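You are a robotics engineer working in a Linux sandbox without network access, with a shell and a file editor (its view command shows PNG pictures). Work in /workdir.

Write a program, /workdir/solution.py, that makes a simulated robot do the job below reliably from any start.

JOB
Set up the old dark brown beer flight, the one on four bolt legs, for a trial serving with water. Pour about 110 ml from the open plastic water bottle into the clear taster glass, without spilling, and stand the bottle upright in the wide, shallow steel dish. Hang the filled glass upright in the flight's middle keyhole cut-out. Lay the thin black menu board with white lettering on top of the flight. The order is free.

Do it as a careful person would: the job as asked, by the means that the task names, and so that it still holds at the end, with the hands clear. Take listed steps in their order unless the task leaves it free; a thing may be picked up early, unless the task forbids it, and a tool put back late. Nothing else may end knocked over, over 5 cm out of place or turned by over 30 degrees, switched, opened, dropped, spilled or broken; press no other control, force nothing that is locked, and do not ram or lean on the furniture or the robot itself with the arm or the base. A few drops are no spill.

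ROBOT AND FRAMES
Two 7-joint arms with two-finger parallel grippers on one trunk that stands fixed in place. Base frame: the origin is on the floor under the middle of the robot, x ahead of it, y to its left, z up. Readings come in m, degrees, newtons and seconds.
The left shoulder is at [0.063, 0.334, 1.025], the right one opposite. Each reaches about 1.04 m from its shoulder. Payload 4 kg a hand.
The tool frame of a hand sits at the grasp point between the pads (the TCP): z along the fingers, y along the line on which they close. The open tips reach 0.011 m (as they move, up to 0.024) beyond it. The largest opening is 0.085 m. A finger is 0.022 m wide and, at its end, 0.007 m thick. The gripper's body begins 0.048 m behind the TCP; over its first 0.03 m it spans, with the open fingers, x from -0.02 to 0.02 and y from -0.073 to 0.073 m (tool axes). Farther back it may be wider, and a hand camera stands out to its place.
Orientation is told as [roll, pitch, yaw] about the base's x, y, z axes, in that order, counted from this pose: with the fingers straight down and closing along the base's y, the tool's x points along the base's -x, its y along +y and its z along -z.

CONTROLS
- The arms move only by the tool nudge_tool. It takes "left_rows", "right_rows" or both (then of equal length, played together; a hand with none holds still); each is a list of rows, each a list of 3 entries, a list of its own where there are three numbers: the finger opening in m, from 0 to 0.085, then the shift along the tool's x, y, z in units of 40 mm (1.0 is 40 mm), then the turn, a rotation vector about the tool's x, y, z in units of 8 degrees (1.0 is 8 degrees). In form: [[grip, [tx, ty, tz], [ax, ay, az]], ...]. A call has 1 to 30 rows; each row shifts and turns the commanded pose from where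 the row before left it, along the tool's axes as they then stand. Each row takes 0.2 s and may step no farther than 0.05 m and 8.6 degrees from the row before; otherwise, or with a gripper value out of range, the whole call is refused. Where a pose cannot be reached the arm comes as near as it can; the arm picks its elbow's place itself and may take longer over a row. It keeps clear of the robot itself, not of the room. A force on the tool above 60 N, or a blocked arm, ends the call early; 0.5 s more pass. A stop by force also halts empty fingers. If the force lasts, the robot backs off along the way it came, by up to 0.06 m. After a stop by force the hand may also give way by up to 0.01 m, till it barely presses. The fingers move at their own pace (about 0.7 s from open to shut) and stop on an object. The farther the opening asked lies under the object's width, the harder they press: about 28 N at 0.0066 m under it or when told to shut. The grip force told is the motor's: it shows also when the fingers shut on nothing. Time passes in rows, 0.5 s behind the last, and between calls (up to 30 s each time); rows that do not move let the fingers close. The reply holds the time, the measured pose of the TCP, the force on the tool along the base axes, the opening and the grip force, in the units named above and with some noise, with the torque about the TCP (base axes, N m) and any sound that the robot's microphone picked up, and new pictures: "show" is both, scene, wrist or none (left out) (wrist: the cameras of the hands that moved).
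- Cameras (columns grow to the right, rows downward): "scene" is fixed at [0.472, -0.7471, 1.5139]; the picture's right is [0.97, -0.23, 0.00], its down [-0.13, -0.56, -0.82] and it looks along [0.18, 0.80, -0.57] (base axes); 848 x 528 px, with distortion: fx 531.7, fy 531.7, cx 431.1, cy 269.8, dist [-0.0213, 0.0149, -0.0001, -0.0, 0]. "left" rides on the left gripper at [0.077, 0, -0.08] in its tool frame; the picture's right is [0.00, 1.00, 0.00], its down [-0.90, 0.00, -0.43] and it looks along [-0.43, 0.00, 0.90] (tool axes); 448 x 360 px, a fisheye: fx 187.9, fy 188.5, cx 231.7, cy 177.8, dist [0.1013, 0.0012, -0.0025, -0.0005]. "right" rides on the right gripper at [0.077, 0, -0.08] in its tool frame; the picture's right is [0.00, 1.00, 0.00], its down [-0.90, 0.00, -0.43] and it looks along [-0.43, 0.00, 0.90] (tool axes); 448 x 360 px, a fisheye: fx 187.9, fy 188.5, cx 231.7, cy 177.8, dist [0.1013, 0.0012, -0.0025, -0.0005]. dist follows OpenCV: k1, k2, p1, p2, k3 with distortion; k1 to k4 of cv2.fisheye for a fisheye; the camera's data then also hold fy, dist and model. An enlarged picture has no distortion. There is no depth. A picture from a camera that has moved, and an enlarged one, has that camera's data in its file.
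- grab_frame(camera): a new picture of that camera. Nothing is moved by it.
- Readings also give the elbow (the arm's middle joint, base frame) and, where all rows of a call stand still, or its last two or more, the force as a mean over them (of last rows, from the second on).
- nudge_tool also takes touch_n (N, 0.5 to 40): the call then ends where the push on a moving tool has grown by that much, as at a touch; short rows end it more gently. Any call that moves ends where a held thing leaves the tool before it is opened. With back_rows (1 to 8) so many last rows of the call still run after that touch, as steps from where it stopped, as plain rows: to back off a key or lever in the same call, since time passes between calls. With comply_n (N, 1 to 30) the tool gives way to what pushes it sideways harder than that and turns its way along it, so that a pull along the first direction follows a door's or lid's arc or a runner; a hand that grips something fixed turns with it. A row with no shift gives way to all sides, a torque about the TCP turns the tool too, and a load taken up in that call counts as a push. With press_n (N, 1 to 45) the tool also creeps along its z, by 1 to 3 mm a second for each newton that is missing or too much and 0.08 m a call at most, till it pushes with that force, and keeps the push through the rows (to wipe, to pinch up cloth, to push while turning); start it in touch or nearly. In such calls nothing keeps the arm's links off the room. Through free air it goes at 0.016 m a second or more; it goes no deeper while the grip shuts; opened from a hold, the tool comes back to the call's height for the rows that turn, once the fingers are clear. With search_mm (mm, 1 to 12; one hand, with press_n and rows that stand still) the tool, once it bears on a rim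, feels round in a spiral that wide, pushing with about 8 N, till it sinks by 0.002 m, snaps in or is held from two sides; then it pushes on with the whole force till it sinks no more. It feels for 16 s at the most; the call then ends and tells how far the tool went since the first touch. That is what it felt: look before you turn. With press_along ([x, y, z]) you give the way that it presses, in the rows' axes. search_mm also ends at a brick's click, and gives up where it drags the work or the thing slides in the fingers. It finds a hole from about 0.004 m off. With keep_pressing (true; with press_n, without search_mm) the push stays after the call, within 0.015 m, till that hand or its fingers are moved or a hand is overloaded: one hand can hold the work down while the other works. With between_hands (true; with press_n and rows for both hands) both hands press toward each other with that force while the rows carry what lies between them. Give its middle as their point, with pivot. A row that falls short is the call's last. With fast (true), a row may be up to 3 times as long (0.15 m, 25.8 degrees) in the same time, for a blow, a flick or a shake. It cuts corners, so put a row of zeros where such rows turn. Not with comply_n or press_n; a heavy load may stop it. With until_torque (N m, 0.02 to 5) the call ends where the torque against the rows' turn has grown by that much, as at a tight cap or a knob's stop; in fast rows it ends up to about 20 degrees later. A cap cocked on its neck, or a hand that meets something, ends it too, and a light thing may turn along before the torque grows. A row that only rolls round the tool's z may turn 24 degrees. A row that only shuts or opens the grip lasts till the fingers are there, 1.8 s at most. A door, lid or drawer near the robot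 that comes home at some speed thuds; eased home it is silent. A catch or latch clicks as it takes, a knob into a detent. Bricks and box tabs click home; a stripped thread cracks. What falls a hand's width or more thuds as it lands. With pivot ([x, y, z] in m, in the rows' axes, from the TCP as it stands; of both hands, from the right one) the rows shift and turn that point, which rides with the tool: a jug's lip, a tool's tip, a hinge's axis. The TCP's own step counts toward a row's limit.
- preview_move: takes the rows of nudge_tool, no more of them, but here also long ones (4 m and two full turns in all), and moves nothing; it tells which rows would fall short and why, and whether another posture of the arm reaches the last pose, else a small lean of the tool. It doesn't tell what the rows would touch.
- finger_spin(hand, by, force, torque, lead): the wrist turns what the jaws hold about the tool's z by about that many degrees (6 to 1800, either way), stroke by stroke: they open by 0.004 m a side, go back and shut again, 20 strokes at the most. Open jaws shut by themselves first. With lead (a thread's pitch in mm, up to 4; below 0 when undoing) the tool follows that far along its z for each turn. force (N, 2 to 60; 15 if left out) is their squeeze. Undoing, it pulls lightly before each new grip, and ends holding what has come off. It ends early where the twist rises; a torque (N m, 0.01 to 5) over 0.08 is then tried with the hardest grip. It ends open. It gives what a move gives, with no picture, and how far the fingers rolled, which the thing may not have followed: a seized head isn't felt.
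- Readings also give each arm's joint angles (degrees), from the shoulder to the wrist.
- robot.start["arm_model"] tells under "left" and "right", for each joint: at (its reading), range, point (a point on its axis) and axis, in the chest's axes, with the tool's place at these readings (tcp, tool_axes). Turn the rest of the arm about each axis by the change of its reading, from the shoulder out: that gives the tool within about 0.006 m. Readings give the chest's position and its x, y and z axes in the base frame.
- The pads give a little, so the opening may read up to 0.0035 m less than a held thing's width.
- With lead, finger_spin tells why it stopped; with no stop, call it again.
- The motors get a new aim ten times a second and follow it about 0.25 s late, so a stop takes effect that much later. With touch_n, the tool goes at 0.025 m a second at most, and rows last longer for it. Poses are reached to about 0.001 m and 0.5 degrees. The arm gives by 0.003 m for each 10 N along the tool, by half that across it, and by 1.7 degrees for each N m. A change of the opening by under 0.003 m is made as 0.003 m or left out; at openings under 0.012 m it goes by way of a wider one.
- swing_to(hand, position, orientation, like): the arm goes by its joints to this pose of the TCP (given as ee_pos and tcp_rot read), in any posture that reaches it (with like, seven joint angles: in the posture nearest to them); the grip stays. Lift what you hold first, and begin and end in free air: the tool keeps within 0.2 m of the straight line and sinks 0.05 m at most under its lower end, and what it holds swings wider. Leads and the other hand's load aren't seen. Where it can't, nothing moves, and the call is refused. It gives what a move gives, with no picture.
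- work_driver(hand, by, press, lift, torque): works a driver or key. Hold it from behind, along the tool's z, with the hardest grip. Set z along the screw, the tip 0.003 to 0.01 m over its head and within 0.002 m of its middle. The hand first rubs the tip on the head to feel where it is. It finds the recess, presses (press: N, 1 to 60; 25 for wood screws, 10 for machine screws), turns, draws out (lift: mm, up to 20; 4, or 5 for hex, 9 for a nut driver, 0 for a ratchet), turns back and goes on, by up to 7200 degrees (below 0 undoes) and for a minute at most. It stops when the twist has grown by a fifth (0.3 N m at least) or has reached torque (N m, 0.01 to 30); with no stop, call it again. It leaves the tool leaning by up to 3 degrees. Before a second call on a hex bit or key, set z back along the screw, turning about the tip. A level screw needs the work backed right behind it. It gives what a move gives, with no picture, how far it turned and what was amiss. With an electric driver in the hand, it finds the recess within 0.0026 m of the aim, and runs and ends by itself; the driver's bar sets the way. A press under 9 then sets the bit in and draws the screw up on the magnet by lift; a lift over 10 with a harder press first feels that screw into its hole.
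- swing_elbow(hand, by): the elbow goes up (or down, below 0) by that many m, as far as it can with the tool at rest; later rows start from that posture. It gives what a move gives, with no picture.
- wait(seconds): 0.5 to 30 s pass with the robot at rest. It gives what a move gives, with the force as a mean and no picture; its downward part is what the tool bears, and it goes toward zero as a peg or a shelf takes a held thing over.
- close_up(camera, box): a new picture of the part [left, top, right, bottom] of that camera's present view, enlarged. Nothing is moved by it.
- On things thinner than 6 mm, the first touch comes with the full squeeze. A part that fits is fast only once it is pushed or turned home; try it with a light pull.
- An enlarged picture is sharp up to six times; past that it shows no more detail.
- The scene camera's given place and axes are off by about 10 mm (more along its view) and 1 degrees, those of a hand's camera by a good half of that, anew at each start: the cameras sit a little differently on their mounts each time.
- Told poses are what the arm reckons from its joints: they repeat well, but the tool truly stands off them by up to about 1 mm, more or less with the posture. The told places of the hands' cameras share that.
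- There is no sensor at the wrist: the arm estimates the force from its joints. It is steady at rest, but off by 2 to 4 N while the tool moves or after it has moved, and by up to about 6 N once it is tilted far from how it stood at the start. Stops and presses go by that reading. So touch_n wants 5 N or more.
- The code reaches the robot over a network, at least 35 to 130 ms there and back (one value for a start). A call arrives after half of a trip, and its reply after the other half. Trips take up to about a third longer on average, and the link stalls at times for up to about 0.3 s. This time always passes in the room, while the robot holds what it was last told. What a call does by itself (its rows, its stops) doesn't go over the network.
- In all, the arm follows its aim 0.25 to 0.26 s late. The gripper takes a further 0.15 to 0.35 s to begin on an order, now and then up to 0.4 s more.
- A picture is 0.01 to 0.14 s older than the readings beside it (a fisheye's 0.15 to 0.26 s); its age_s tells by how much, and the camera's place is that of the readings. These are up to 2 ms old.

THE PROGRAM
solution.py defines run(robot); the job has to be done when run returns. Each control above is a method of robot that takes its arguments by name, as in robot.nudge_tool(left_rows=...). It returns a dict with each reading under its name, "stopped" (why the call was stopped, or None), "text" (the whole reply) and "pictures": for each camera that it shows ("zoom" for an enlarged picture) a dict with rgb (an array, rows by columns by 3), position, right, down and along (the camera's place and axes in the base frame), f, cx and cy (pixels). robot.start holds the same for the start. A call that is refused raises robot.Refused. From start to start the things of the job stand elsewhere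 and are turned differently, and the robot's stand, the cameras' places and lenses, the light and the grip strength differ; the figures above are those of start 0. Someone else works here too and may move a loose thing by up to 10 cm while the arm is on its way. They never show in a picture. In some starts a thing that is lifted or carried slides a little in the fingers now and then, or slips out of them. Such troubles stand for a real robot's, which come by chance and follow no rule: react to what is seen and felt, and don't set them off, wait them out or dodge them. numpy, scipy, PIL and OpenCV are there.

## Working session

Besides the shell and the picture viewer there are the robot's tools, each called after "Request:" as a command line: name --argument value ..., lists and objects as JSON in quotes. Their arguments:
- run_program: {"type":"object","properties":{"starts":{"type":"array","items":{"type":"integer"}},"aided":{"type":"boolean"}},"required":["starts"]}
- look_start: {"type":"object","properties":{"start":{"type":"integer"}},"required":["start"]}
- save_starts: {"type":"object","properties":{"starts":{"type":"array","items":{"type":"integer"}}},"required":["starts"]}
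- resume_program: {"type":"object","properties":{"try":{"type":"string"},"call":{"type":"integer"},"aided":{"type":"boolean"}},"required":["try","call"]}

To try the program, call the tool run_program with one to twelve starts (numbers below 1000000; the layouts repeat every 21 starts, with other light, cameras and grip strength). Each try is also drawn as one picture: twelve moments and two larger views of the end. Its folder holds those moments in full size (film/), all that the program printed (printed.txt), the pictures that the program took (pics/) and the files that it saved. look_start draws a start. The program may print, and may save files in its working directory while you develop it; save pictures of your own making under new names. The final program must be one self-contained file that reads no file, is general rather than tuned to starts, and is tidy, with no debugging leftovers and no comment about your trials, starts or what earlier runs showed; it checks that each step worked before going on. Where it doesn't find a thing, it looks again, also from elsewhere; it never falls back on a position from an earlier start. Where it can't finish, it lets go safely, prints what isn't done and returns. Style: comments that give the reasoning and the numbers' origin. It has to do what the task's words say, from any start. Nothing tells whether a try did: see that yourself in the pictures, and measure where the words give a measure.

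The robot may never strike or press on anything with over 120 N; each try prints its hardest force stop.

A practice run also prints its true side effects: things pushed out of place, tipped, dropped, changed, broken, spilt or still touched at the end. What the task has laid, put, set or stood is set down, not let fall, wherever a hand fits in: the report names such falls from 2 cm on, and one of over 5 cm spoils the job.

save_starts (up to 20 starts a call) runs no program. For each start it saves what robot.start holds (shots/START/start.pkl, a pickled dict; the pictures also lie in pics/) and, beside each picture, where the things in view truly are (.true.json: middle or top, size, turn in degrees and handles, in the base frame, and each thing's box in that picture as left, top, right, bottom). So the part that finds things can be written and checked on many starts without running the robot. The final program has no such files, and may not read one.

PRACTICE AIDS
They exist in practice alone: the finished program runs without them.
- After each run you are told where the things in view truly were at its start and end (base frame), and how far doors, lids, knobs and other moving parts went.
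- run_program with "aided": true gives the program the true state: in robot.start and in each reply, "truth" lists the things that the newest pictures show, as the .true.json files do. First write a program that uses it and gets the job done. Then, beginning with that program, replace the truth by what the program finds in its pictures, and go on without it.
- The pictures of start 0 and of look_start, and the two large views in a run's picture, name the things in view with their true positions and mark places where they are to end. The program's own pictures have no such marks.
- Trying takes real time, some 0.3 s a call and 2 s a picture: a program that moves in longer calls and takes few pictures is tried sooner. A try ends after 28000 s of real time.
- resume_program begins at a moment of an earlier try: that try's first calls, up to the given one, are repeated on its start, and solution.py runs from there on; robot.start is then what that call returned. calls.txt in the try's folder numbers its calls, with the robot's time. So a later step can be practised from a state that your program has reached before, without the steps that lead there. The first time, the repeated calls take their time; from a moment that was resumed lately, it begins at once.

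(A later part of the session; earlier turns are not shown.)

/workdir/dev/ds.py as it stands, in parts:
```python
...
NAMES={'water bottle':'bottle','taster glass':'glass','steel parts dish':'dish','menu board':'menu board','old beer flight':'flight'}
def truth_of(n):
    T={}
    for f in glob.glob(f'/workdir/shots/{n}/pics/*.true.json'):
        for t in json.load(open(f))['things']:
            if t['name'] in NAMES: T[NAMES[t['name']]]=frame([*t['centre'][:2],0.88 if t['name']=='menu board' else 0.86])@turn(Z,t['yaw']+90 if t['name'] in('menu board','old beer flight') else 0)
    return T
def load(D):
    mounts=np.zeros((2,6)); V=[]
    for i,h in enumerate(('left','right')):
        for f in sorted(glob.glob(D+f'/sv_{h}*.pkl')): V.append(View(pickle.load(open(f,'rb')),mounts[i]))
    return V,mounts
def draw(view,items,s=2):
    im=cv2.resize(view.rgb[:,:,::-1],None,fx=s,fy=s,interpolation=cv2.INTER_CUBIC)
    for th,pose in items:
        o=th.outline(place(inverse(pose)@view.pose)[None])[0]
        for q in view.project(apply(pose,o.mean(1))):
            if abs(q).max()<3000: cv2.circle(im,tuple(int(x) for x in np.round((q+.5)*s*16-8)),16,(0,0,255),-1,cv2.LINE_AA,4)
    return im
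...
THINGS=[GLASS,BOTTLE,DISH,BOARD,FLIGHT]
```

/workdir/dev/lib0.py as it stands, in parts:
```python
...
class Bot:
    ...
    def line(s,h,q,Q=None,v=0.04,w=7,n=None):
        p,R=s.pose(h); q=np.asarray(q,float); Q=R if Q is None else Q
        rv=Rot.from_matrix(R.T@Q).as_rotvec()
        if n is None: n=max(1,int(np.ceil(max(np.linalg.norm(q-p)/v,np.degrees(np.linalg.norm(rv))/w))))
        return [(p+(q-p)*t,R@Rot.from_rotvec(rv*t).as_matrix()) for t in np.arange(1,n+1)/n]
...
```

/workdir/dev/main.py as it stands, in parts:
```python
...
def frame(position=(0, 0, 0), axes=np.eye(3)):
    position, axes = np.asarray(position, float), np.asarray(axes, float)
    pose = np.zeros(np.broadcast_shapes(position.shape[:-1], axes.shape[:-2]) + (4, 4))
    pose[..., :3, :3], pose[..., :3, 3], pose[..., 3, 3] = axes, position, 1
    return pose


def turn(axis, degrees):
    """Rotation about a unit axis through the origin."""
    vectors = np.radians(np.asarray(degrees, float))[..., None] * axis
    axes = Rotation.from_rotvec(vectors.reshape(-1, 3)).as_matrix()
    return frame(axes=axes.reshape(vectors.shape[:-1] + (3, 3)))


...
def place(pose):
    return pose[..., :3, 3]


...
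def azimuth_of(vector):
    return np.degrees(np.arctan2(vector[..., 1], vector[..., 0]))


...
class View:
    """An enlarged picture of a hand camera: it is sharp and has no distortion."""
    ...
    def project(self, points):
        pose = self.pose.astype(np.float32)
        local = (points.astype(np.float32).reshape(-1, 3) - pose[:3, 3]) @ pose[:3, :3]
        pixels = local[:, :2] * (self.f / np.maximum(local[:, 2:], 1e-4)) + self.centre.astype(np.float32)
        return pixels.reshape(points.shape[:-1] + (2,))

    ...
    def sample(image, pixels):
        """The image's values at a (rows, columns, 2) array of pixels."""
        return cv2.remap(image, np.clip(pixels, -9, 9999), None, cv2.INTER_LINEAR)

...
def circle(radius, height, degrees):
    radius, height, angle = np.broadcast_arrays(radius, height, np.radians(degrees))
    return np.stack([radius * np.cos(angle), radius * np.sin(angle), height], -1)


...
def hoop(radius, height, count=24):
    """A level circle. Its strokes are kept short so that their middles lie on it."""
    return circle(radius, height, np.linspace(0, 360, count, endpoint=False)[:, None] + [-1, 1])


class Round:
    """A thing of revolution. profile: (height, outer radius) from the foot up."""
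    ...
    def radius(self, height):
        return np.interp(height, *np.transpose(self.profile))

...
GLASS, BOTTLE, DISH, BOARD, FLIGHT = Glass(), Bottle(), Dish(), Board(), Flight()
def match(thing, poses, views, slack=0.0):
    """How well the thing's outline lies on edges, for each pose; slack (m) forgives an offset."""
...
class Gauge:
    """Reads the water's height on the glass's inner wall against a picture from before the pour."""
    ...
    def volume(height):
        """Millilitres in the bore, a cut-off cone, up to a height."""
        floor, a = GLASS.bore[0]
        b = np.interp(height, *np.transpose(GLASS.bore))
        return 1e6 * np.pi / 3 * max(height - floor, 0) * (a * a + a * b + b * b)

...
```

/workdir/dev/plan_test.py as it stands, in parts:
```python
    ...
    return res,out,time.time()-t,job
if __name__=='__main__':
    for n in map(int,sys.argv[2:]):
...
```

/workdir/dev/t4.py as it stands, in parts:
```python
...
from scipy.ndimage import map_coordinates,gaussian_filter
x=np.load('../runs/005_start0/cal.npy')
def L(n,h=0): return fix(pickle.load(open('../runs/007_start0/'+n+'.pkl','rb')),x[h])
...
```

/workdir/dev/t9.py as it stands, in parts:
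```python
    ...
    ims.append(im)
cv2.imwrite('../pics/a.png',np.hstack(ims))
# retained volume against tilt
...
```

Request:
run_program --starts '[0]' --aided true

```text
start 0: the program ran to its end; ended at 245 s after 168 calls; force stops 0; side effects: none; picture: runs/009_start0/film.png
truly, at the start (base frame, m): water bottle middle [0.812, -0.17, 0.966], turned -21.0 degrees; taster glass middle [0.644, 0.044, 0.913], turned 162.0 degrees; steel parts dish middle [0.53, -0.278, 0.881], turned -9.0 degrees; old beer flight second keyhole top [0.752, 0.1, 0.906], turned -90.0 degrees; menu board middle [0.55, 0.18, 0.881], turned -90.0 degrees; old beer flight middle [0.783, 0.1, 0.959], turned -90.0 degrees; cherry offcut middle [0.55, 0.18, 0.87], turned -90.0 degrees; work light button middle [0.66, 0.418, 1.153], slid to -0.0 (shut 0.0, open 0.002)
truly, at the end (base frame, m): water bottle middle [0.611, -0.391, 0.966], turned -34.0 degrees; taster glass middle [0.644, 0.044, 0.913], turned 162.0 degrees; steel parts dish middle [0.53, -0.278, 0.881], turned -9.0 degrees; old beer flight second keyhole top [0.752, 0.1, 0.906], turned -90.0 degrees; menu board middle [0.817, 0.101, 0.97], turned -89.0 degrees; old beer flight middle [0.783, 0.1, 0.959], turned -90.0 degrees; lid middle [0.5, -0.43, 0.866], turned -90.0 degrees; oak flight board middle [0.78, -0.4, 0.975], turned -90.0 degrees; assembly cradle middle [0.78, -0.4, 0.912], turned -90.0 degrees; new carriage bolt middle [0.74, -0.575, 0.868], turned -90.0 degrees; new carriage bolt middle [0.74, -0.609, 0.868], turned -90.0 degrees; small-headed carriage bolt middle [0.725, -0.033, 0.917], turned -90.0 degrees; top supply drawer middle [0.602, -0.549, 0.713], slid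 to 0.0 (shut 0.0, open 0.36); sanding block middle [0.908, -0.4, 0.875], turned -87.0 degrees; new carriage bolt middle [0.74, -0.643, 0.868], turned -90.0 degrees; cherry offcut middle [0.55, 0.18, 0.87], turned -90.0 degrees
truly, parts that move: work light button slides from 0 (shut) to 2 (open) mm: -0 at the start, -0 to -0 on the way, -0 at the end; first toolbox latch turns from 0 (shut) to 80 (open) degrees: -0 at the start, -0 to -0 on the way, -0 at the end; second toolbox latch turns from 0 (shut) to 80 (open) degrees: -0 at the start, -0 to -0 on the way, -0 at the end; toolbox handle turns from 0 (shut) to 90 (open) degrees: -0 at the start, -0 to -0 on the way, -0 at the end; top tool drawer slides from 0 (shut) to 360 (open) mm: 0 at the start, 0 to 0 on the way, 0 at the end; middle tool drawer slides from 0 (shut) to 360 (open) mm: 0 at the start, 0 to 0 on the way, 0 at the end; toolbox lid turns from 0 (shut) to 100 (open) degrees: -0 at the start, -0 to -0 on the way, -0 at the end; top supply drawer slides from 0 (shut) to 360 (open) mm: 0 at the start, 0 to 0 on the way, 0 at the end
TROUBLE stand_bottle the dish is 0.048 m from where it was
TROUBLE stand_bottle the dish is 0.087 m from where it was
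TROUBLE stand_bottle the bottle is 0.015 m from where it was
```

```bash
cd /workdir; cut -c1-230 runs/009_start0/log.txt
```

```text
c26 44.2 bench 0.8602
c26 44.2 [1] detect flight at 0.860: [0.77, 0.77, 0.47, 0.47, 0.42, 0.42] pos [0.7832 0.1009 0.8602] err [0.2 0.9 0.2] tilt 0
c26 44.2 [2] detect dish at 0.860: [1.03, 1.03, 1.03, 1.03, 1.03, 1.03] pos [ 0.53   -0.2776  0.8602] err [0.  0.4 0.2] tilt 0
c26 44.2 [3] detect bottle at 0.860: [0.59, 0.59, 0.59, 0.28, 0.25, 0.19] pos [ 0.8126 -0.1696  0.8602] err [0.6 0.4 0.7] tilt 0
c26 44.2 [4] detect menu board at 0.880: [1.78, 1.78, 1.4, 1.33, 1.33, 1.26] pos [0.5506 0.181  0.8802] err [0.6 1.  0.2] tilt 0
c26 44.2 [5] detect glass at 0.860: [0.56, 0.26, 0.23, 0.23, 0.22, 0.2] pos [0.6446 0.0456 0.8602] err [ 0.6  1.6 -0.3] tilt 0
c26 44.2 park the hand: 1 of 1, cost 0.2
c27 77.8 take the menu board: 9 of 12, cost 0.6
c27 77.8 grip az -90 pitch 65 joints [ -7.  26.  -0.  55. -25. 101.  93.]
c31 86.8 [6] detect menu board at 0.880: [2.5, 2.48, 2.48, 2.47, 2.02, 1.99] pos [0.5498 0.1804 0.8802] err [-0.2  0.4  0.2] tilt 0
c34 89.2 [7] detect menu board at 0.880: [2.35, 2.34, 2.34, 2.32, 2.29, 1.94] pos [0.5498 0.1805 0.8802] err [-0.2  0.5  0.2] tilt 0
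c36 92.8 width 0.0499 force 27.4
c39 95.6 [8] in hand menu board score 2.10 shift [ 0.5 -0.   1.4] turn 0.1 width 0.0499 pos [0.5498 0.1793 0.9096] err [-0.2 -0.7  0.6] tilt 0
c39 95.6 put the menu board down: 14 of 162, cost 12.3
c39 95.6 put spot 5 level 0.14 swerve 0.00 az -54 lean 20
c42 103.9 [9] detect flight at 0.860: [0.41, 0.25, 0.23, 0.19, 0.18, 0.18] pos [0.781  0.1019 0.8602] err [-2.   1.9  0.2] tilt 0
c43 103.9 [10] in hand menu board score 1.25 shift [-0.6 -0.   3. ] turn 0.9 width 0.0499 pos [0.8177 0.0996 1.0056] err [ 0.4 -0.4 -1.5] tilt 20
c46 106.7 [11] in hand menu board score 1.34 shift [1.5 0.1 3.8] turn -0.2 width 0.0499 pos [0.8157 0.0986 0.9921] err [ 0.4 -1.4 -0.9] tilt 20
c48 109.3 down: None short -0.0003 joints [  5.1  54.2  -2.7  37.  -22.2  67.8  92.5]
c52 113.6 [12] detect menu board at 0.969: [1.37, 1.36, 1.35, 1.08, 0.38, 0.34] pos [0.817  0.1017 0.9692] err [-0.   0.7  0.2] tilt 0
c53 116.0 park the hand: 1 of 1, cost 0.3
c54 121.2 take the bottle: 25 of 80, cost 2.3
c54 121.2 grip az -31 pitch 20 joints [  46.   35.    1.   73.   74.   72. -103.]
c58 130.3 [13] detect bottle at 0.860: [0.72, 0.72, 0.72, 0.72, 0.51, 0.51] pos [ 0.8106 -0.1686  0.8602] err [-1.4  1.4  0.7] tilt 0
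c61 132.7 [14] detect bottle at 0.860: [0.69, 0.69, 0.69, 0.47, 0.47, 0.47] pos [ 0.8094 -0.1678  0.8602] err [-2.6  2.2  0.7] tilt 0
c64 135.0 [15] detect bottle at 0.860: [0.62, 0.62, 0.62, 0.62, 0.62, 0.62] pos [ 0.8094 -0.1676  0.8602] err [-2.6  2.4  0.7] tilt 0
c66 138.6 width 0.0600 force 27.6
c69 141.4 [16] in hand bottle score 0.60 shift [ 4.2  0.1 10.3] turn 4.0 width 0.0595 pos [ 0.8253 -0.1778  0.8906] err [ 6.1 -3.9  0.8] tilt 0
c69 141.4 pour and watch: 104 of 9792, cost 2.0
c69 141.4 pour heading 75 hand -85 cost 1.2; watch az -75 back 0.15 height 0.10 cost 0.8; end joints [ 59.  54.   5.  86.  85.  85. -44.]
c73 152.0 [17] detect glass at 0.860: [0.73, 0.73, 0.73, 0.73, 0.73, 0.73] pos [0.6436 0.044  0.8602] err [-0.4  0.  -0.3] tilt 0
c76 159.8 [18] in hand bottle score 0.56 shift [ 3.4 -0.2  8.2] turn 3.1 width 0.0595 pos [0.6529 0.0234 1.0126] err [ 4.6 -0.8  0.9] tilt 0
c77 159.8 [19] detect glass at 0.860: [0.75, 0.75, 0.75, 0.75, 0.75, 0.35] pos [0.6436 0.044  0.8602] err [-0.4  0.  -0.3] tilt 0
c81 167.2 [20] in hand bottle score 0.56 shift [ 4.  -0.1  8.1] turn 3.7 width 0.0600 pos [ 0.617  -0.1188  0.9923] err [ 4.5 -0.1  1.1] tilt 45
c82 167.2 [21] detect glass at 0.860: [0.79, 0.79, 0.79, 0.79, 0.79, 0.37] pos [0.6436 0.044  0.8602] err [-0.4  0.  -0.3] tilt 0
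c86 172.5 [22] in hand bottle score 0.60 shift [ 4.2 -0.1  7.4] turn 2.3 width 0.0600 pos [ 0.6016 -0.1619  0.9472] err [4.4 0.6 0.9] tilt 70
c87 172.5 [23] detect glass at 0.860: [0.79, 0.79, 0.79, 0.79, 0.79, 0.31] pos [0.644  0.044  0.8602] err [ 0.   0.  -0.3] tilt 0
c90 173.7 gauge 43.4 near 0.0005 far 0.0001
c90 173.7 [24] t 173.70 tilt 70.00 real 69.99 water 0.0
c92 174.7 gauge 12.8 near 0.0006 far -0.0001
c92 174.7 [25] t 174.70 tilt 71.00 real 70.93 water 0.0
c94 175.6 gauge 27.6 near 0.0005 far 0.0002
c94 175.6 [26] t 175.60 tilt 72.00 real 71.91 water 0.0
c96 176.4 gauge 0.1 near 0.0007 far 0.0008
c96 176.4 [27] t 176.40 tilt 73.00 real 73.25 water 0.0
c98 177.3 gauge 35.0 near 0.0005 far -0.0005
c98 177.3 [28] t 177.30 tilt 74.00 real 74.10 water 0.0
c100 178.1 gauge 0.1 near 0.0007 far -0.0001
c100 178.1 [29] t 178.10 tilt 75.00 real 74.92 water 0.0
c102 179.0 gauge 95.1 near 0.0003 far 0.0006
c102 179.0 [30] t 179.00 tilt 76.00 real 76.18 water 0.0
c104 180.0 gauge 5.5 near 0.0006 far -0.0000
c104 180.0 [31] t 180.00 tilt 77.00 real 76.94 water 0.0
c106 180.8 gauge 18.3 near 0.0006 far 0.0004
c106 180.8 [32] t 180.80 tilt 78.00 real 77.85 water 0.0
c108 181.7 gauge 5.5 near 0.0007 far -0.0005
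c108 181.7 [33] t 181.70 tilt 79.00 real 78.92 water 0.0
c110 182.5 gauge 1.6 near -0.0005 far 0.0128
c110 182.5 [34] t 182.50 tilt 80.00 real 79.87 water 0.0
c112 183.4 gauge 10.7 near 0.0386 far 0.0038
c112 183.4 [35] t 183.40 tilt 81.00 real 80.91 water 10.7
c114 184.2 gauge 20.0 near 0.0201 far 0.0003
c114 184.2 [36] t 184.20 tilt 81.50 real 81.42 water 20.0
c116 185.1 gauge 30.6 near 0.0406 far 0.0206
c116 185.1 [37] t 185.10 tilt 81.50 real 81.42 water 30.6
c118 185.9 gauge 35.6 near 0.0475 far 0.0177
c118 185.9 [38] t 185.90 tilt 81.50 real 81.42 water 35.6
c120 186.8 gauge 40.8 near 0.0390 far 0.0156
c120 186.8 [39] t 186.80 tilt 82.00 real 81.92 water 40.8
c122 187.6 gauge 45.4 near 0.0385 far 0.0207
c122 187.6 [40] t 187.60 tilt 82.50 real 82.24 water 45.4
c124 188.5 gauge 55.1 near 0.0367 far 0.0174
c124 188.5 [41] t 188.50 tilt 83.00 real 82.84 water 55.1
c126 189.5 gauge 60.9 near 0.0373 far 0.0057
c126 189.5 [42] t 189.50 tilt 83.50 real 83.45 water 60.9
c128 190.3 gauge 70.7 near 0.0369 far 0.0200
c128 190.3 [43] t 190.30 tilt 84.00 real 83.99 water 70.7
c130 191.2 gauge 80.1 near 0.0429 far 0.0243
c130 191.2 [44] t 191.20 tilt 84.00 real 83.99 water 80.1
c132 192.0 gauge 87.5 near 0.0460 far 0.0260
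c132 192.0 [45] t 192.00 tilt 84.00 real 83.99 water 87.5
c134 192.9 gauge 93.4 near 0.0330 far 0.0259
c134 192.9 [46] t 192.90 tilt 84.00 real 83.99 water 93.4
c136 193.7 gauge 93.4 near 0.0091 far 0.0186
c136 193.7 [47] t 193.70 tilt 84.00 real 83.99 water 93.4
c138 194.6 gauge 97.7 near 0.0317 far 0.0198
c138 194.6 [48] t 194.60 tilt 84.00 real 83.99 water 97.7
c140 195.4 gauge 106.5 near 0.0439 far 0.0039
c140 195.4 [49] t 195.40 tilt 84.50 real 84.49 water 106.5
c143 199.0 gauge 104.7 near 0.0519 far 0.0278
c143 199.0 [50] t 199.00 tilt 84.50 real 77.59 water 104.7
c147 211.3 park the hand: 1 of 1, cost 0.5
c148 217.6 put the bottle down: 39 of 171, cost 1.1
c148 217.6 put spot 1 level 0.07 swerve 0.00 az -35 lean 0
c151 225.3 [51] detect dish at 0.860: [0.42, 0.39, 0.37, 0.32, 0.32, 0.24] pos [ 0.5502 -0.3206  0.8602] err [ 20.2 -42.6   0.2] tilt 0
c151 225.3 TROUBLE stand_bottle the dish is 0.048 m from where it was
c151 225.3 put the bottle down: 38 of 171, cost 1.0
c151 225.3 put spot 0 level 0.07 swerve 0.00 az -45 lean 0
c154 228.8 [52] detect dish at 0.860: [0.34, 0.34, 0.3, 0.25, 0.24, 0.23] pos [ 0.5482 -0.3226  0.8602] err [ 18.2 -44.6   0.2] tilt 0
c155 228.8 [53] detect dish at 0.860: [0.7, 0.64, 0.64, 0.51, 0.5, 0.46] pos [ 0.6098 -0.3842  0.8602] err [  79.8 -106.2    0.2] tilt 0
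c155 228.8 TROUBLE stand_bottle the dish is 0.087 m from where it was
c155 228.8 put the bottle down: 38 of 171, cost 0.8
c155 228.8 put spot 0 level 0.07 swerve 0.00 az -45 lean 0
c158 232.9 [54] detect dish at 0.860: [0.43, 0.43, 0.43, 0.35, 0.35, 0.31] pos [ 0.6078 -0.3872  0.8602] err [  77.8 -109.2    0.2] tilt 0
c159 232.9 [55] in hand bottle score 0.66 shift [ 2.2 -0.   6.1] turn 0.3 width 0.0595 pos [ 0.6147 -0.3898  0.9284] err [ 1.5 -1.7 -0.1] tilt 0
c162 237.0 [56] in hand bottle score 0.60 shift [3.9 0.  9.2] turn 2.9 width 0.0595 pos [ 0.6187 -0.3982  0.8759] err [ 4.2 -3.6  0.3] tilt 0
c164 240.3 down: None short -0.0018 joints [  31.5   36.2   11.5  120.8  101.    56.5 -157. ]
c168 245.3 [57] detect bottle at 0.860: [0.52, 0.52, 0.52, 0.52, 0.52, 0.52] pos [ 0.6202 -0.3962  0.8602] err [ 9.2 -5.2  0.7] tilt 0
c168 245.3 TROUBLE stand_bottle the bottle is 0.015 m from where it was
c168 245.3 end cpu 43
```

View /workdir/runs/009_start0/film.png

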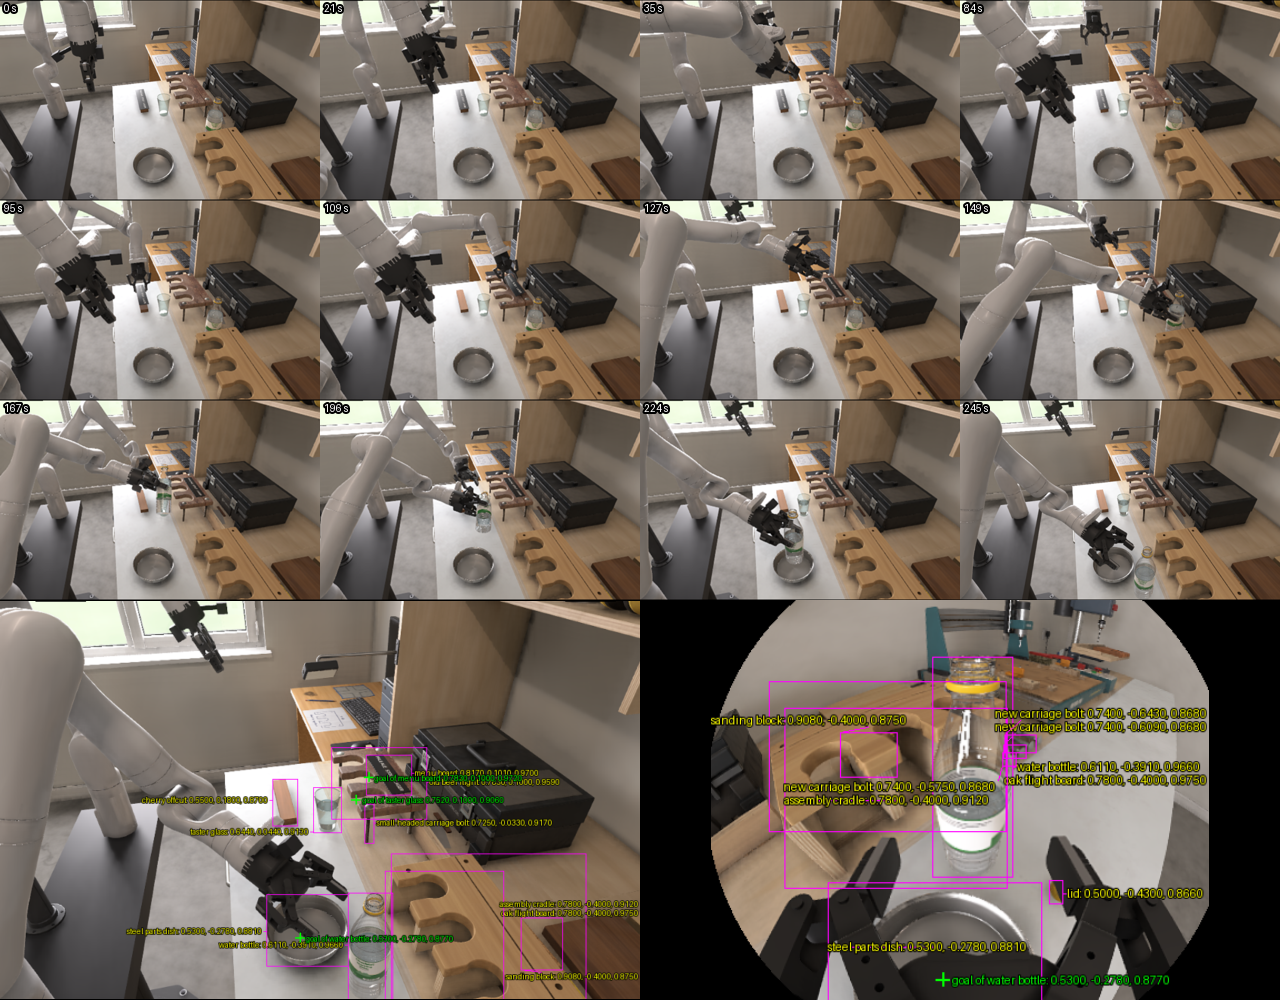

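```bash
cd /workdir/dev; cat > ov.py <<'EOF'
# overlay: ov.py run cols [t] numbers...   (t: draw the true pose too)
from ds import *
BY={t.name:t for t in THINGS}
def loadn(D,n):
    d=pickle.load(open(f'{D}/n{n:03d}.pkl','rb')); d['V']=[View(v,v['mount']) for v in d['views'] or []]; d['th']=BY.get(d['thing']); d['true']=None
    for t in d['truth'] or []:
        if NAMES.get(t['name'])==d['thing'] and t['tilt']<2:
            d['true']=frame([*t['centre'][:2],t['foot_top_z'][0]-(0.089 if d['th'] is FLIGHT else 0)])@turn(Z,t['yaw']+90)
    return d
if __name__=='__main__':
    D='../runs/'+sys.argv[1]; cols=int(sys.argv[2]); ims=[]; tr=sys.argv[3]=='t'
    for n in map(int,sys.argv[3+tr:]):
        d=loadn(D,n)
        for v in d['V']:
            p=d['true'] if tr and d['true'] is not None else d['pose']
            im=draw(v,[(d['th'],p)] if p is not None else [],s=2); s=min(1900//cols,896)/896; im=cv2.resize(im,None,fx=s,fy=s,interpolation=cv2.INTER_AREA)
            cv2.putText(im,str(n),(5,20),0,.7,(0,255,255),2); ims.append(im)
    while len(ims)%cols: ims.append(ims[0]*0)
    cv2.imwrite('../pics/a.png',np.vstack([np.hstack(ims[i:i+cols]) for i in range(0,len(ims),cols)]))
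EOF
python3 ov.py 009_start0 3 t 13 15 16 9 51 57
```

```text
(no output)
```

View /workdir/pics/a.png

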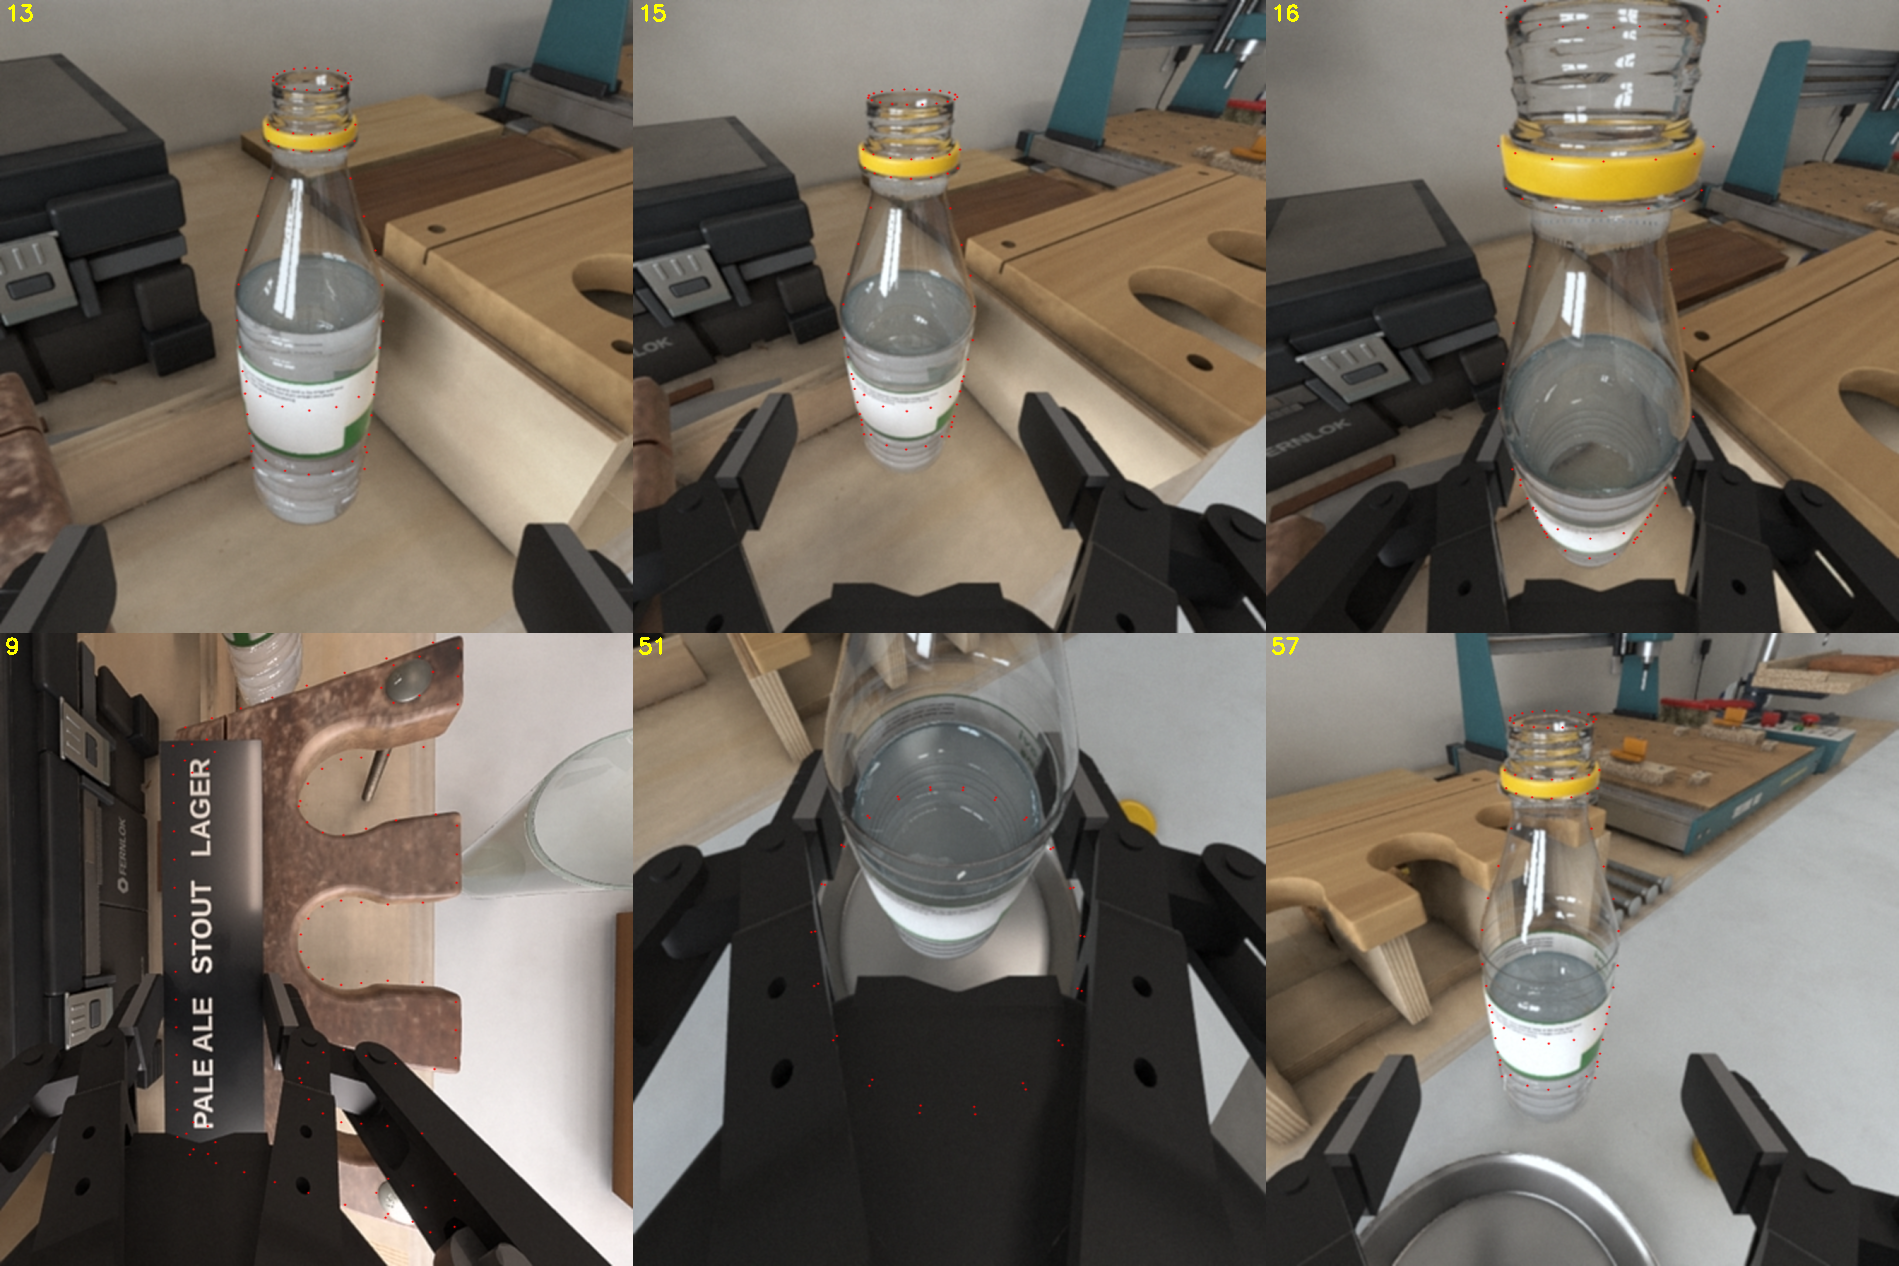

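```bash
cd /workdir/dev; cat > t10.py <<'EOF'
from ov import *
ims=[]; res=.00025
z=np.arange(0.22,-.005,-res)
def ticks(im):
    im=np.ascontiguousarray(im[:,:,::-1])
    for k in range(0,220,5):
        r=int(round((0.22-k/1000)/res)); cv2.line(im,(0,r),(14 if k%10==0 else 6,r),(0,0,255))
        if k%10==0: cv2.putText(im,str(k),(15,r+4),0,.35,(0,0,255))
    return im
for n in (13,15,57):
    d=loadn('../runs/009_start0',n); v=d['V'][0]; T=frame(place(d['true'])); e=place(v.pose)-place(T); a=azimuth_of(e)
    # near-side unwrap
    ang=np.arange(-80,80,.8); P=place(T)+circle(BOTTLE.radius(z)[:,None],z[:,None],a+ang)
    ims.append(ticks(v.sample(v.rgb,v.project(P))))
    # silhouette: radius axis along the tangent direction
    r=np.arange(-.04,.04,res); rr=BOTTLE.radius(z); sl=np.gradient(gaussian_filter(rr,30),z)*(z<.18)*(z>.05)
    ph=np.degrees(np.arccos((rr+sl*(e[2]-z))/np.hypot(e[0],e[1])))
    P=place(T)+circle(abs(r)[None],z[:,None],a+np.sign(r)[None]*ph[:,None])
    im=ticks(v.sample(v.rgb,v.project(P)))
    for i in range(0,len(z),12):
        for s in(-1,1): im[i,int(round((s*rr[i]+.04)/res))]=(0,0,255)
    ims.append(im)
cv2.imwrite('../pics/a.png',np.hstack(ims))
EOF
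python3 t10.py
```

```text
(no output)
```

View /workdir/pics/a.png

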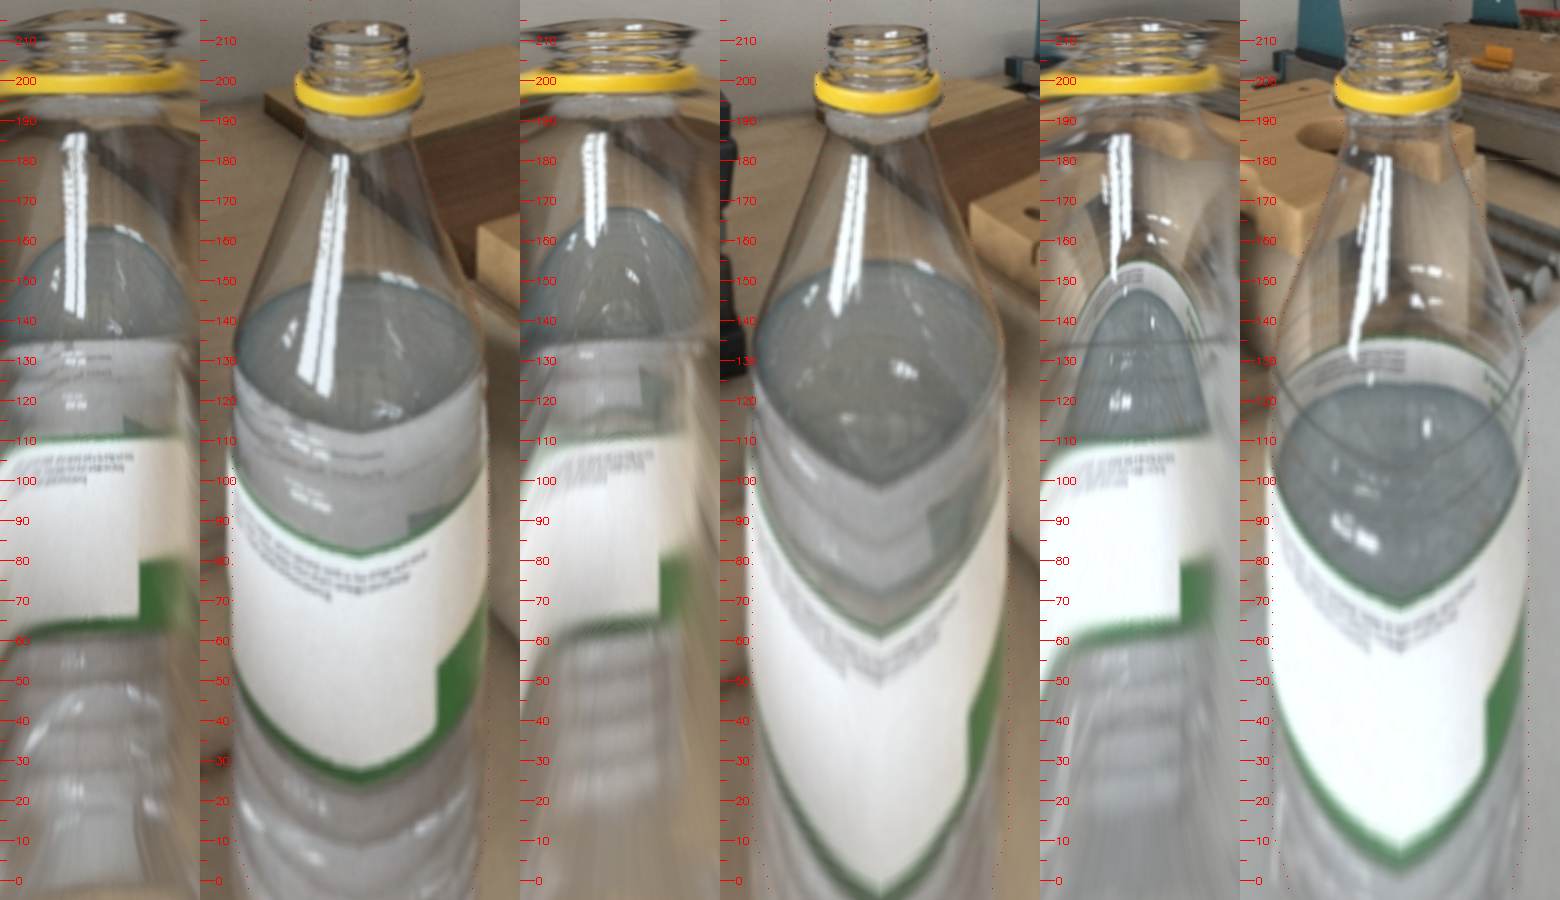

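```bash
cd /workdir/dev; cat > t11.py <<'EOF'
from ov import *
S=[]
for D in DS:
    n=int(D.split('start')[1]); V,m=load(D); m[:]=np.load(D+'/mounts.npy'); S.append((V,truth_of(n)))
close=[loadn('../runs/009_start0',n) for n in (13,14,15,57)]
class B(Round):
    pass
def scan(th,name,sets):
    return np.mean([match(th,T[None],V)[0] for V,T in sets])
sets=[(V,T['bottle']) for V,T in S]; cs=[(d['V'],d['true']) for d in close]
def band(r,z):
    b=B(); b.profile=BOTTLE.profile; b.sides=0; b.bands=[(r,z)]; return b
for r,z0 in((.0315,.111),(.0315,.063),(.0157,.2015),(.0157,.197),(.028,.002)):
    zs=z0+np.arange(-4,5)*.001
    print(r,z0,'far',np.round([scan(band(r,z),'',sets) for z in zs],2),'close',np.round([scan(band(r,z),'',cs) for z in zs],2))
class Side(Round):
    def __init__(s,z,dr): s.z=z; s.profile=[(a,b+dr) for a,b in BOTTLE.profile]; s.sides=16
    def outline(s,e):
        o=Round.outline(s,e); return o[:,[s.z,s.z+16]]
for i in range(16):
    drs=np.arange(-6,4)*.0005; z=.213*np.linspace(.1,.85,16)[i]
    a=[scan(Side(i,d),'',sets) for d in drs]; c=[scan(Side(i,d),'',cs) for d in drs]
    print('z %.3f r %.4f far %.4f (%.2f) close %.4f (%.2f)'%(z,BOTTLE.radius(z),drs[np.argmax(a)],max(a),drs[np.argmax(c)],max(c)))
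d=close[3]; e=place(d['V'][0].pose)-place(d['true']); D=np.hypot(e[0],e[1]); zn=.1475; rn=BOTTLE.radius(zn)
print('after',zn+(zn-e[2])/(D-rn)*(rn+.031))
d=close[0]; e=place(d['V'][0].pose)-place(d['true']); D=np.hypot(e[0],e[1]); zn=.1635; rn=BOTTLE.radius(zn)
print('before',zn+(zn-e[2])/(D-rn)*(rn+.0305))
# dish
ds=[(V,T['dish']) for V,T in S]
for z in(.039,.041,.042):
    rs=np.arange(.068,.078,.001); o=[]
    for r in rs:
        b=B(); b.profile=DISH.profile; b.sides=0; b.hoops=[(r,z)]; o.append(scan(b,'',ds))
    print('dish',z,np.round(o,2))
for z in(.002,):
    rs=np.arange(.056,.072,.001); o=[]
    for r in rs:
        b=B(); b.profile=DISH.profile; b.sides=0; b.hoops=[(r,z)]; o.append(scan(b,'',ds))
    print('dish floor',z,np.round(o,2))
EOF
python3 t11.py
```

```text
0.0315 0.111 far [0.81 0.96 1.05 1.06 0.98 0.85 0.72 0.62 0.54] close [0.76 1.16 1.46 1.12 0.55 0.31 0.27 0.29 0.41]
0.0315 0.063 far [0.69 0.74 0.78 0.81 0.83 0.84 0.84 0.8  0.73] close [1.04 1.05 1.03 1.   1.12 1.27 1.22 0.96 0.66]
0.0157 0.2015 far [0.8  0.7  0.58 0.53 0.53 0.53 0.5  0.42 0.35] close [ 0.93  0.2   0.28  0.66  0.81  0.15 -0.21  0.17  0.26]
0.0157 0.197 far [0.49 0.59 0.68 0.76 0.81 0.76 0.63 0.54 0.53] close [0.34 0.27 0.23 0.79 1.11 0.56 0.15 0.44 0.89]
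0.028 0.002 far [0.57 0.59 0.59 0.58 0.56 0.52 0.47 0.43 0.4 ] close [0.56 0.57 0.58 0.57 0.52 0.48 0.46 0.44 0.45]
z 0.021 r 0.0320 far -0.0010 (0.60) close -0.0005 (0.82)
z 0.032 r 0.0320 far -0.0005 (0.57) close -0.0005 (0.73)
z 0.043 r 0.0320 far -0.0010 (0.53) close -0.0015 (0.45)
z 0.053 r 0.0320 far -0.0005 (0.65) close -0.0010 (0.79)
z 0.064 r 0.0320 far 0.0005 (0.91) close 0.0005 (1.20)
z 0.075 r 0.0320 far 0.0005 (1.18) close 0.0005 (1.20)
z 0.085 r 0.0320 far 0.0010 (1.22) close 0.0005 (1.19)
z 0.096 r 0.0320 far 0.0015 (1.06) close 0.0010 (1.05)
z 0.106 r 0.0320 far 0.0015 (0.73) close 0.0000 (0.83)
z 0.117 r 0.0320 far -0.0005 (0.58) close -0.0005 (1.16)
z 0.128 r 0.0320 far -0.0005 (0.67) close 0.0000 (1.02)
z 0.138 r 0.0299 far 0.0010 (0.60) close 0.0010 (0.81)
z 0.149 r 0.0272 far 0.0000 (0.52) close 0.0000 (0.79)
z 0.160 r 0.0231 far 0.0000 (0.43) close 0.0000 (1.20)
z 0.170 r 0.0188 far 0.0005 (0.33) close 0.0005 (0.82)
z 0.181 r 0.0143 far 0.0015 (0.06) close 0.0010 (0.93)
after 0.09693280167132151
before 0.1343402031690109
dish 0.039 [0.52 0.67 0.79 0.86 0.86 0.86 0.88 0.88 0.83 0.71]
dish 0.041 [0.52 0.62 0.7  0.78 0.86 0.94 0.99 0.97 0.85 0.67]
dish 0.042 [0.52 0.58 0.66 0.75 0.86 0.97 1.04 0.99 0.83 0.63]
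dish floor 0.002 [0.39 0.44 0.48 0.51 0.54 0.56 0.59 0.62 0.65 0.67 0.68 0.68 0.68 0.67 0.66 0.64]
```

```bash
cd /workdir/dev; cat > t12.py <<'EOF'
from ov import *
class H(Round):
    profile=GLASS.profile; sides=0
    def outline(s,e): return hoop(s.r,s.z,72)[None]
def fit(V,T,zs,rs):
    h=H(); o=np.zeros((len(zs),len(rs)))
    for i,z in enumerate(zs):
        for j,r in enumerate(rs): h.z,h.r=z,r; o[i,j]=match(h,T[None],V)[0]
    i,j=np.unravel_index(o.argmax(),o.shape); return zs[i],rs[j],o.max()
D='../runs/009_start0'
for n in (35,37,39,41,43,45,48,50):
    d=loadn(D,n); T=d['pose']; vol=float(d['text'].split()[-1]); hs=np.arange(.01,.1,.0001); z0=hs[np.argmin([abs(Gauge.volume(h)-vol) for h in hs])]
    r0=np.interp(z0,*np.transpose(GLASS.bore))
    print(n,vol,'z0 %.4f r0 %.4f'%(z0,r0),np.round(fit(d['V'],T,z0+np.arange(-.002,.002,.0002),r0+np.arange(-.0015,.0016,.0001)),4))
d=loadn(D,23); print('floor',np.round(fit(d['V'],d['pose'],np.arange(.005,.013,.0002),np.arange(.017,.0215,.0001)),4))
print('rim',np.round(fit(d['V'],d['pose'],np.arange(.101,.107,.0002),np.arange(.029,.0315,.0001)),4),np.round(fit(d['V'],d['pose'],np.arange(.101,.107,.0002),np.arange(.0318,.035,.0001)),4))
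for n in (13,14,15):
    d=loadn(D,n); print('bottle',np.round(fit(d['V'],d['true'],np.arange(.131,.138,.0002),np.arange(.029,.033,.0001)),4))
d=loadn(D,50); v=d['V'][0]
im=cv2.resize(v.rgb[:,:,::-1],None,fx=2,fy=2,interpolation=cv2.INTER_CUBIC); e=loadn(D,24)['V'][0]
df=cv2.resize(np.clip(128+400*(v.log-e.log),0,255).astype(np.uint8)[:,:,::-1],None,fx=2,fy=2,interpolation=cv2.INTER_CUBIC)
T=d['pose']; a=azimuth_of(place(v.pose)-place(T))
for z in np.arange(.0095,.1,.005):
    r=np.interp(z,*np.transpose(GLASS.bore))
    for q in v.project(place(T)+circle(r,z,a+np.array([-79.,79]))):
        for m in(im,df): cv2.circle(m,tuple(int(x) for x in np.round((q+.5)*32-8)),20,(0,0,255),-1,cv2.LINE_AA,4)
cv2.imwrite('../pics/a.png',np.hstack([im,df]))
EOF
python3 t12.py
```

```text
35 10.7 z0 0.0180 r0 0.0205 [0.0166 0.0193 0.8085]
37 30.6 z0 0.0320 r0 0.0221 [0.0318 0.0222 1.0685]
39 40.8 z0 0.0384 r0 0.0228 [0.0384 0.0229 0.9093]
41 55.1 z0 0.0468 r0 0.0238 [0.046  0.0235 0.9692]
43 70.7 z0 0.0552 r0 0.0248 [0.0552 0.025  0.9383]
45 87.5 z0 0.0636 r0 0.0257 [0.0638 0.0257 1.1573]
48 97.7 z0 0.0684 r0 0.0263 [0.0684 0.0261 0.6349]
50 104.7 z0 0.0716 r0 0.0267 [0.0716 0.0267 1.3423]
floor [0.0076 0.021  0.8489]
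rim [0.1042 0.0304 1.0258] [0.1046 0.0345 1.1735]
bottle [0.1354 0.0314 0.8307]
bottle [0.1356 0.0314 0.8082]
bottle [0.1352 0.0311 0.7582]
```

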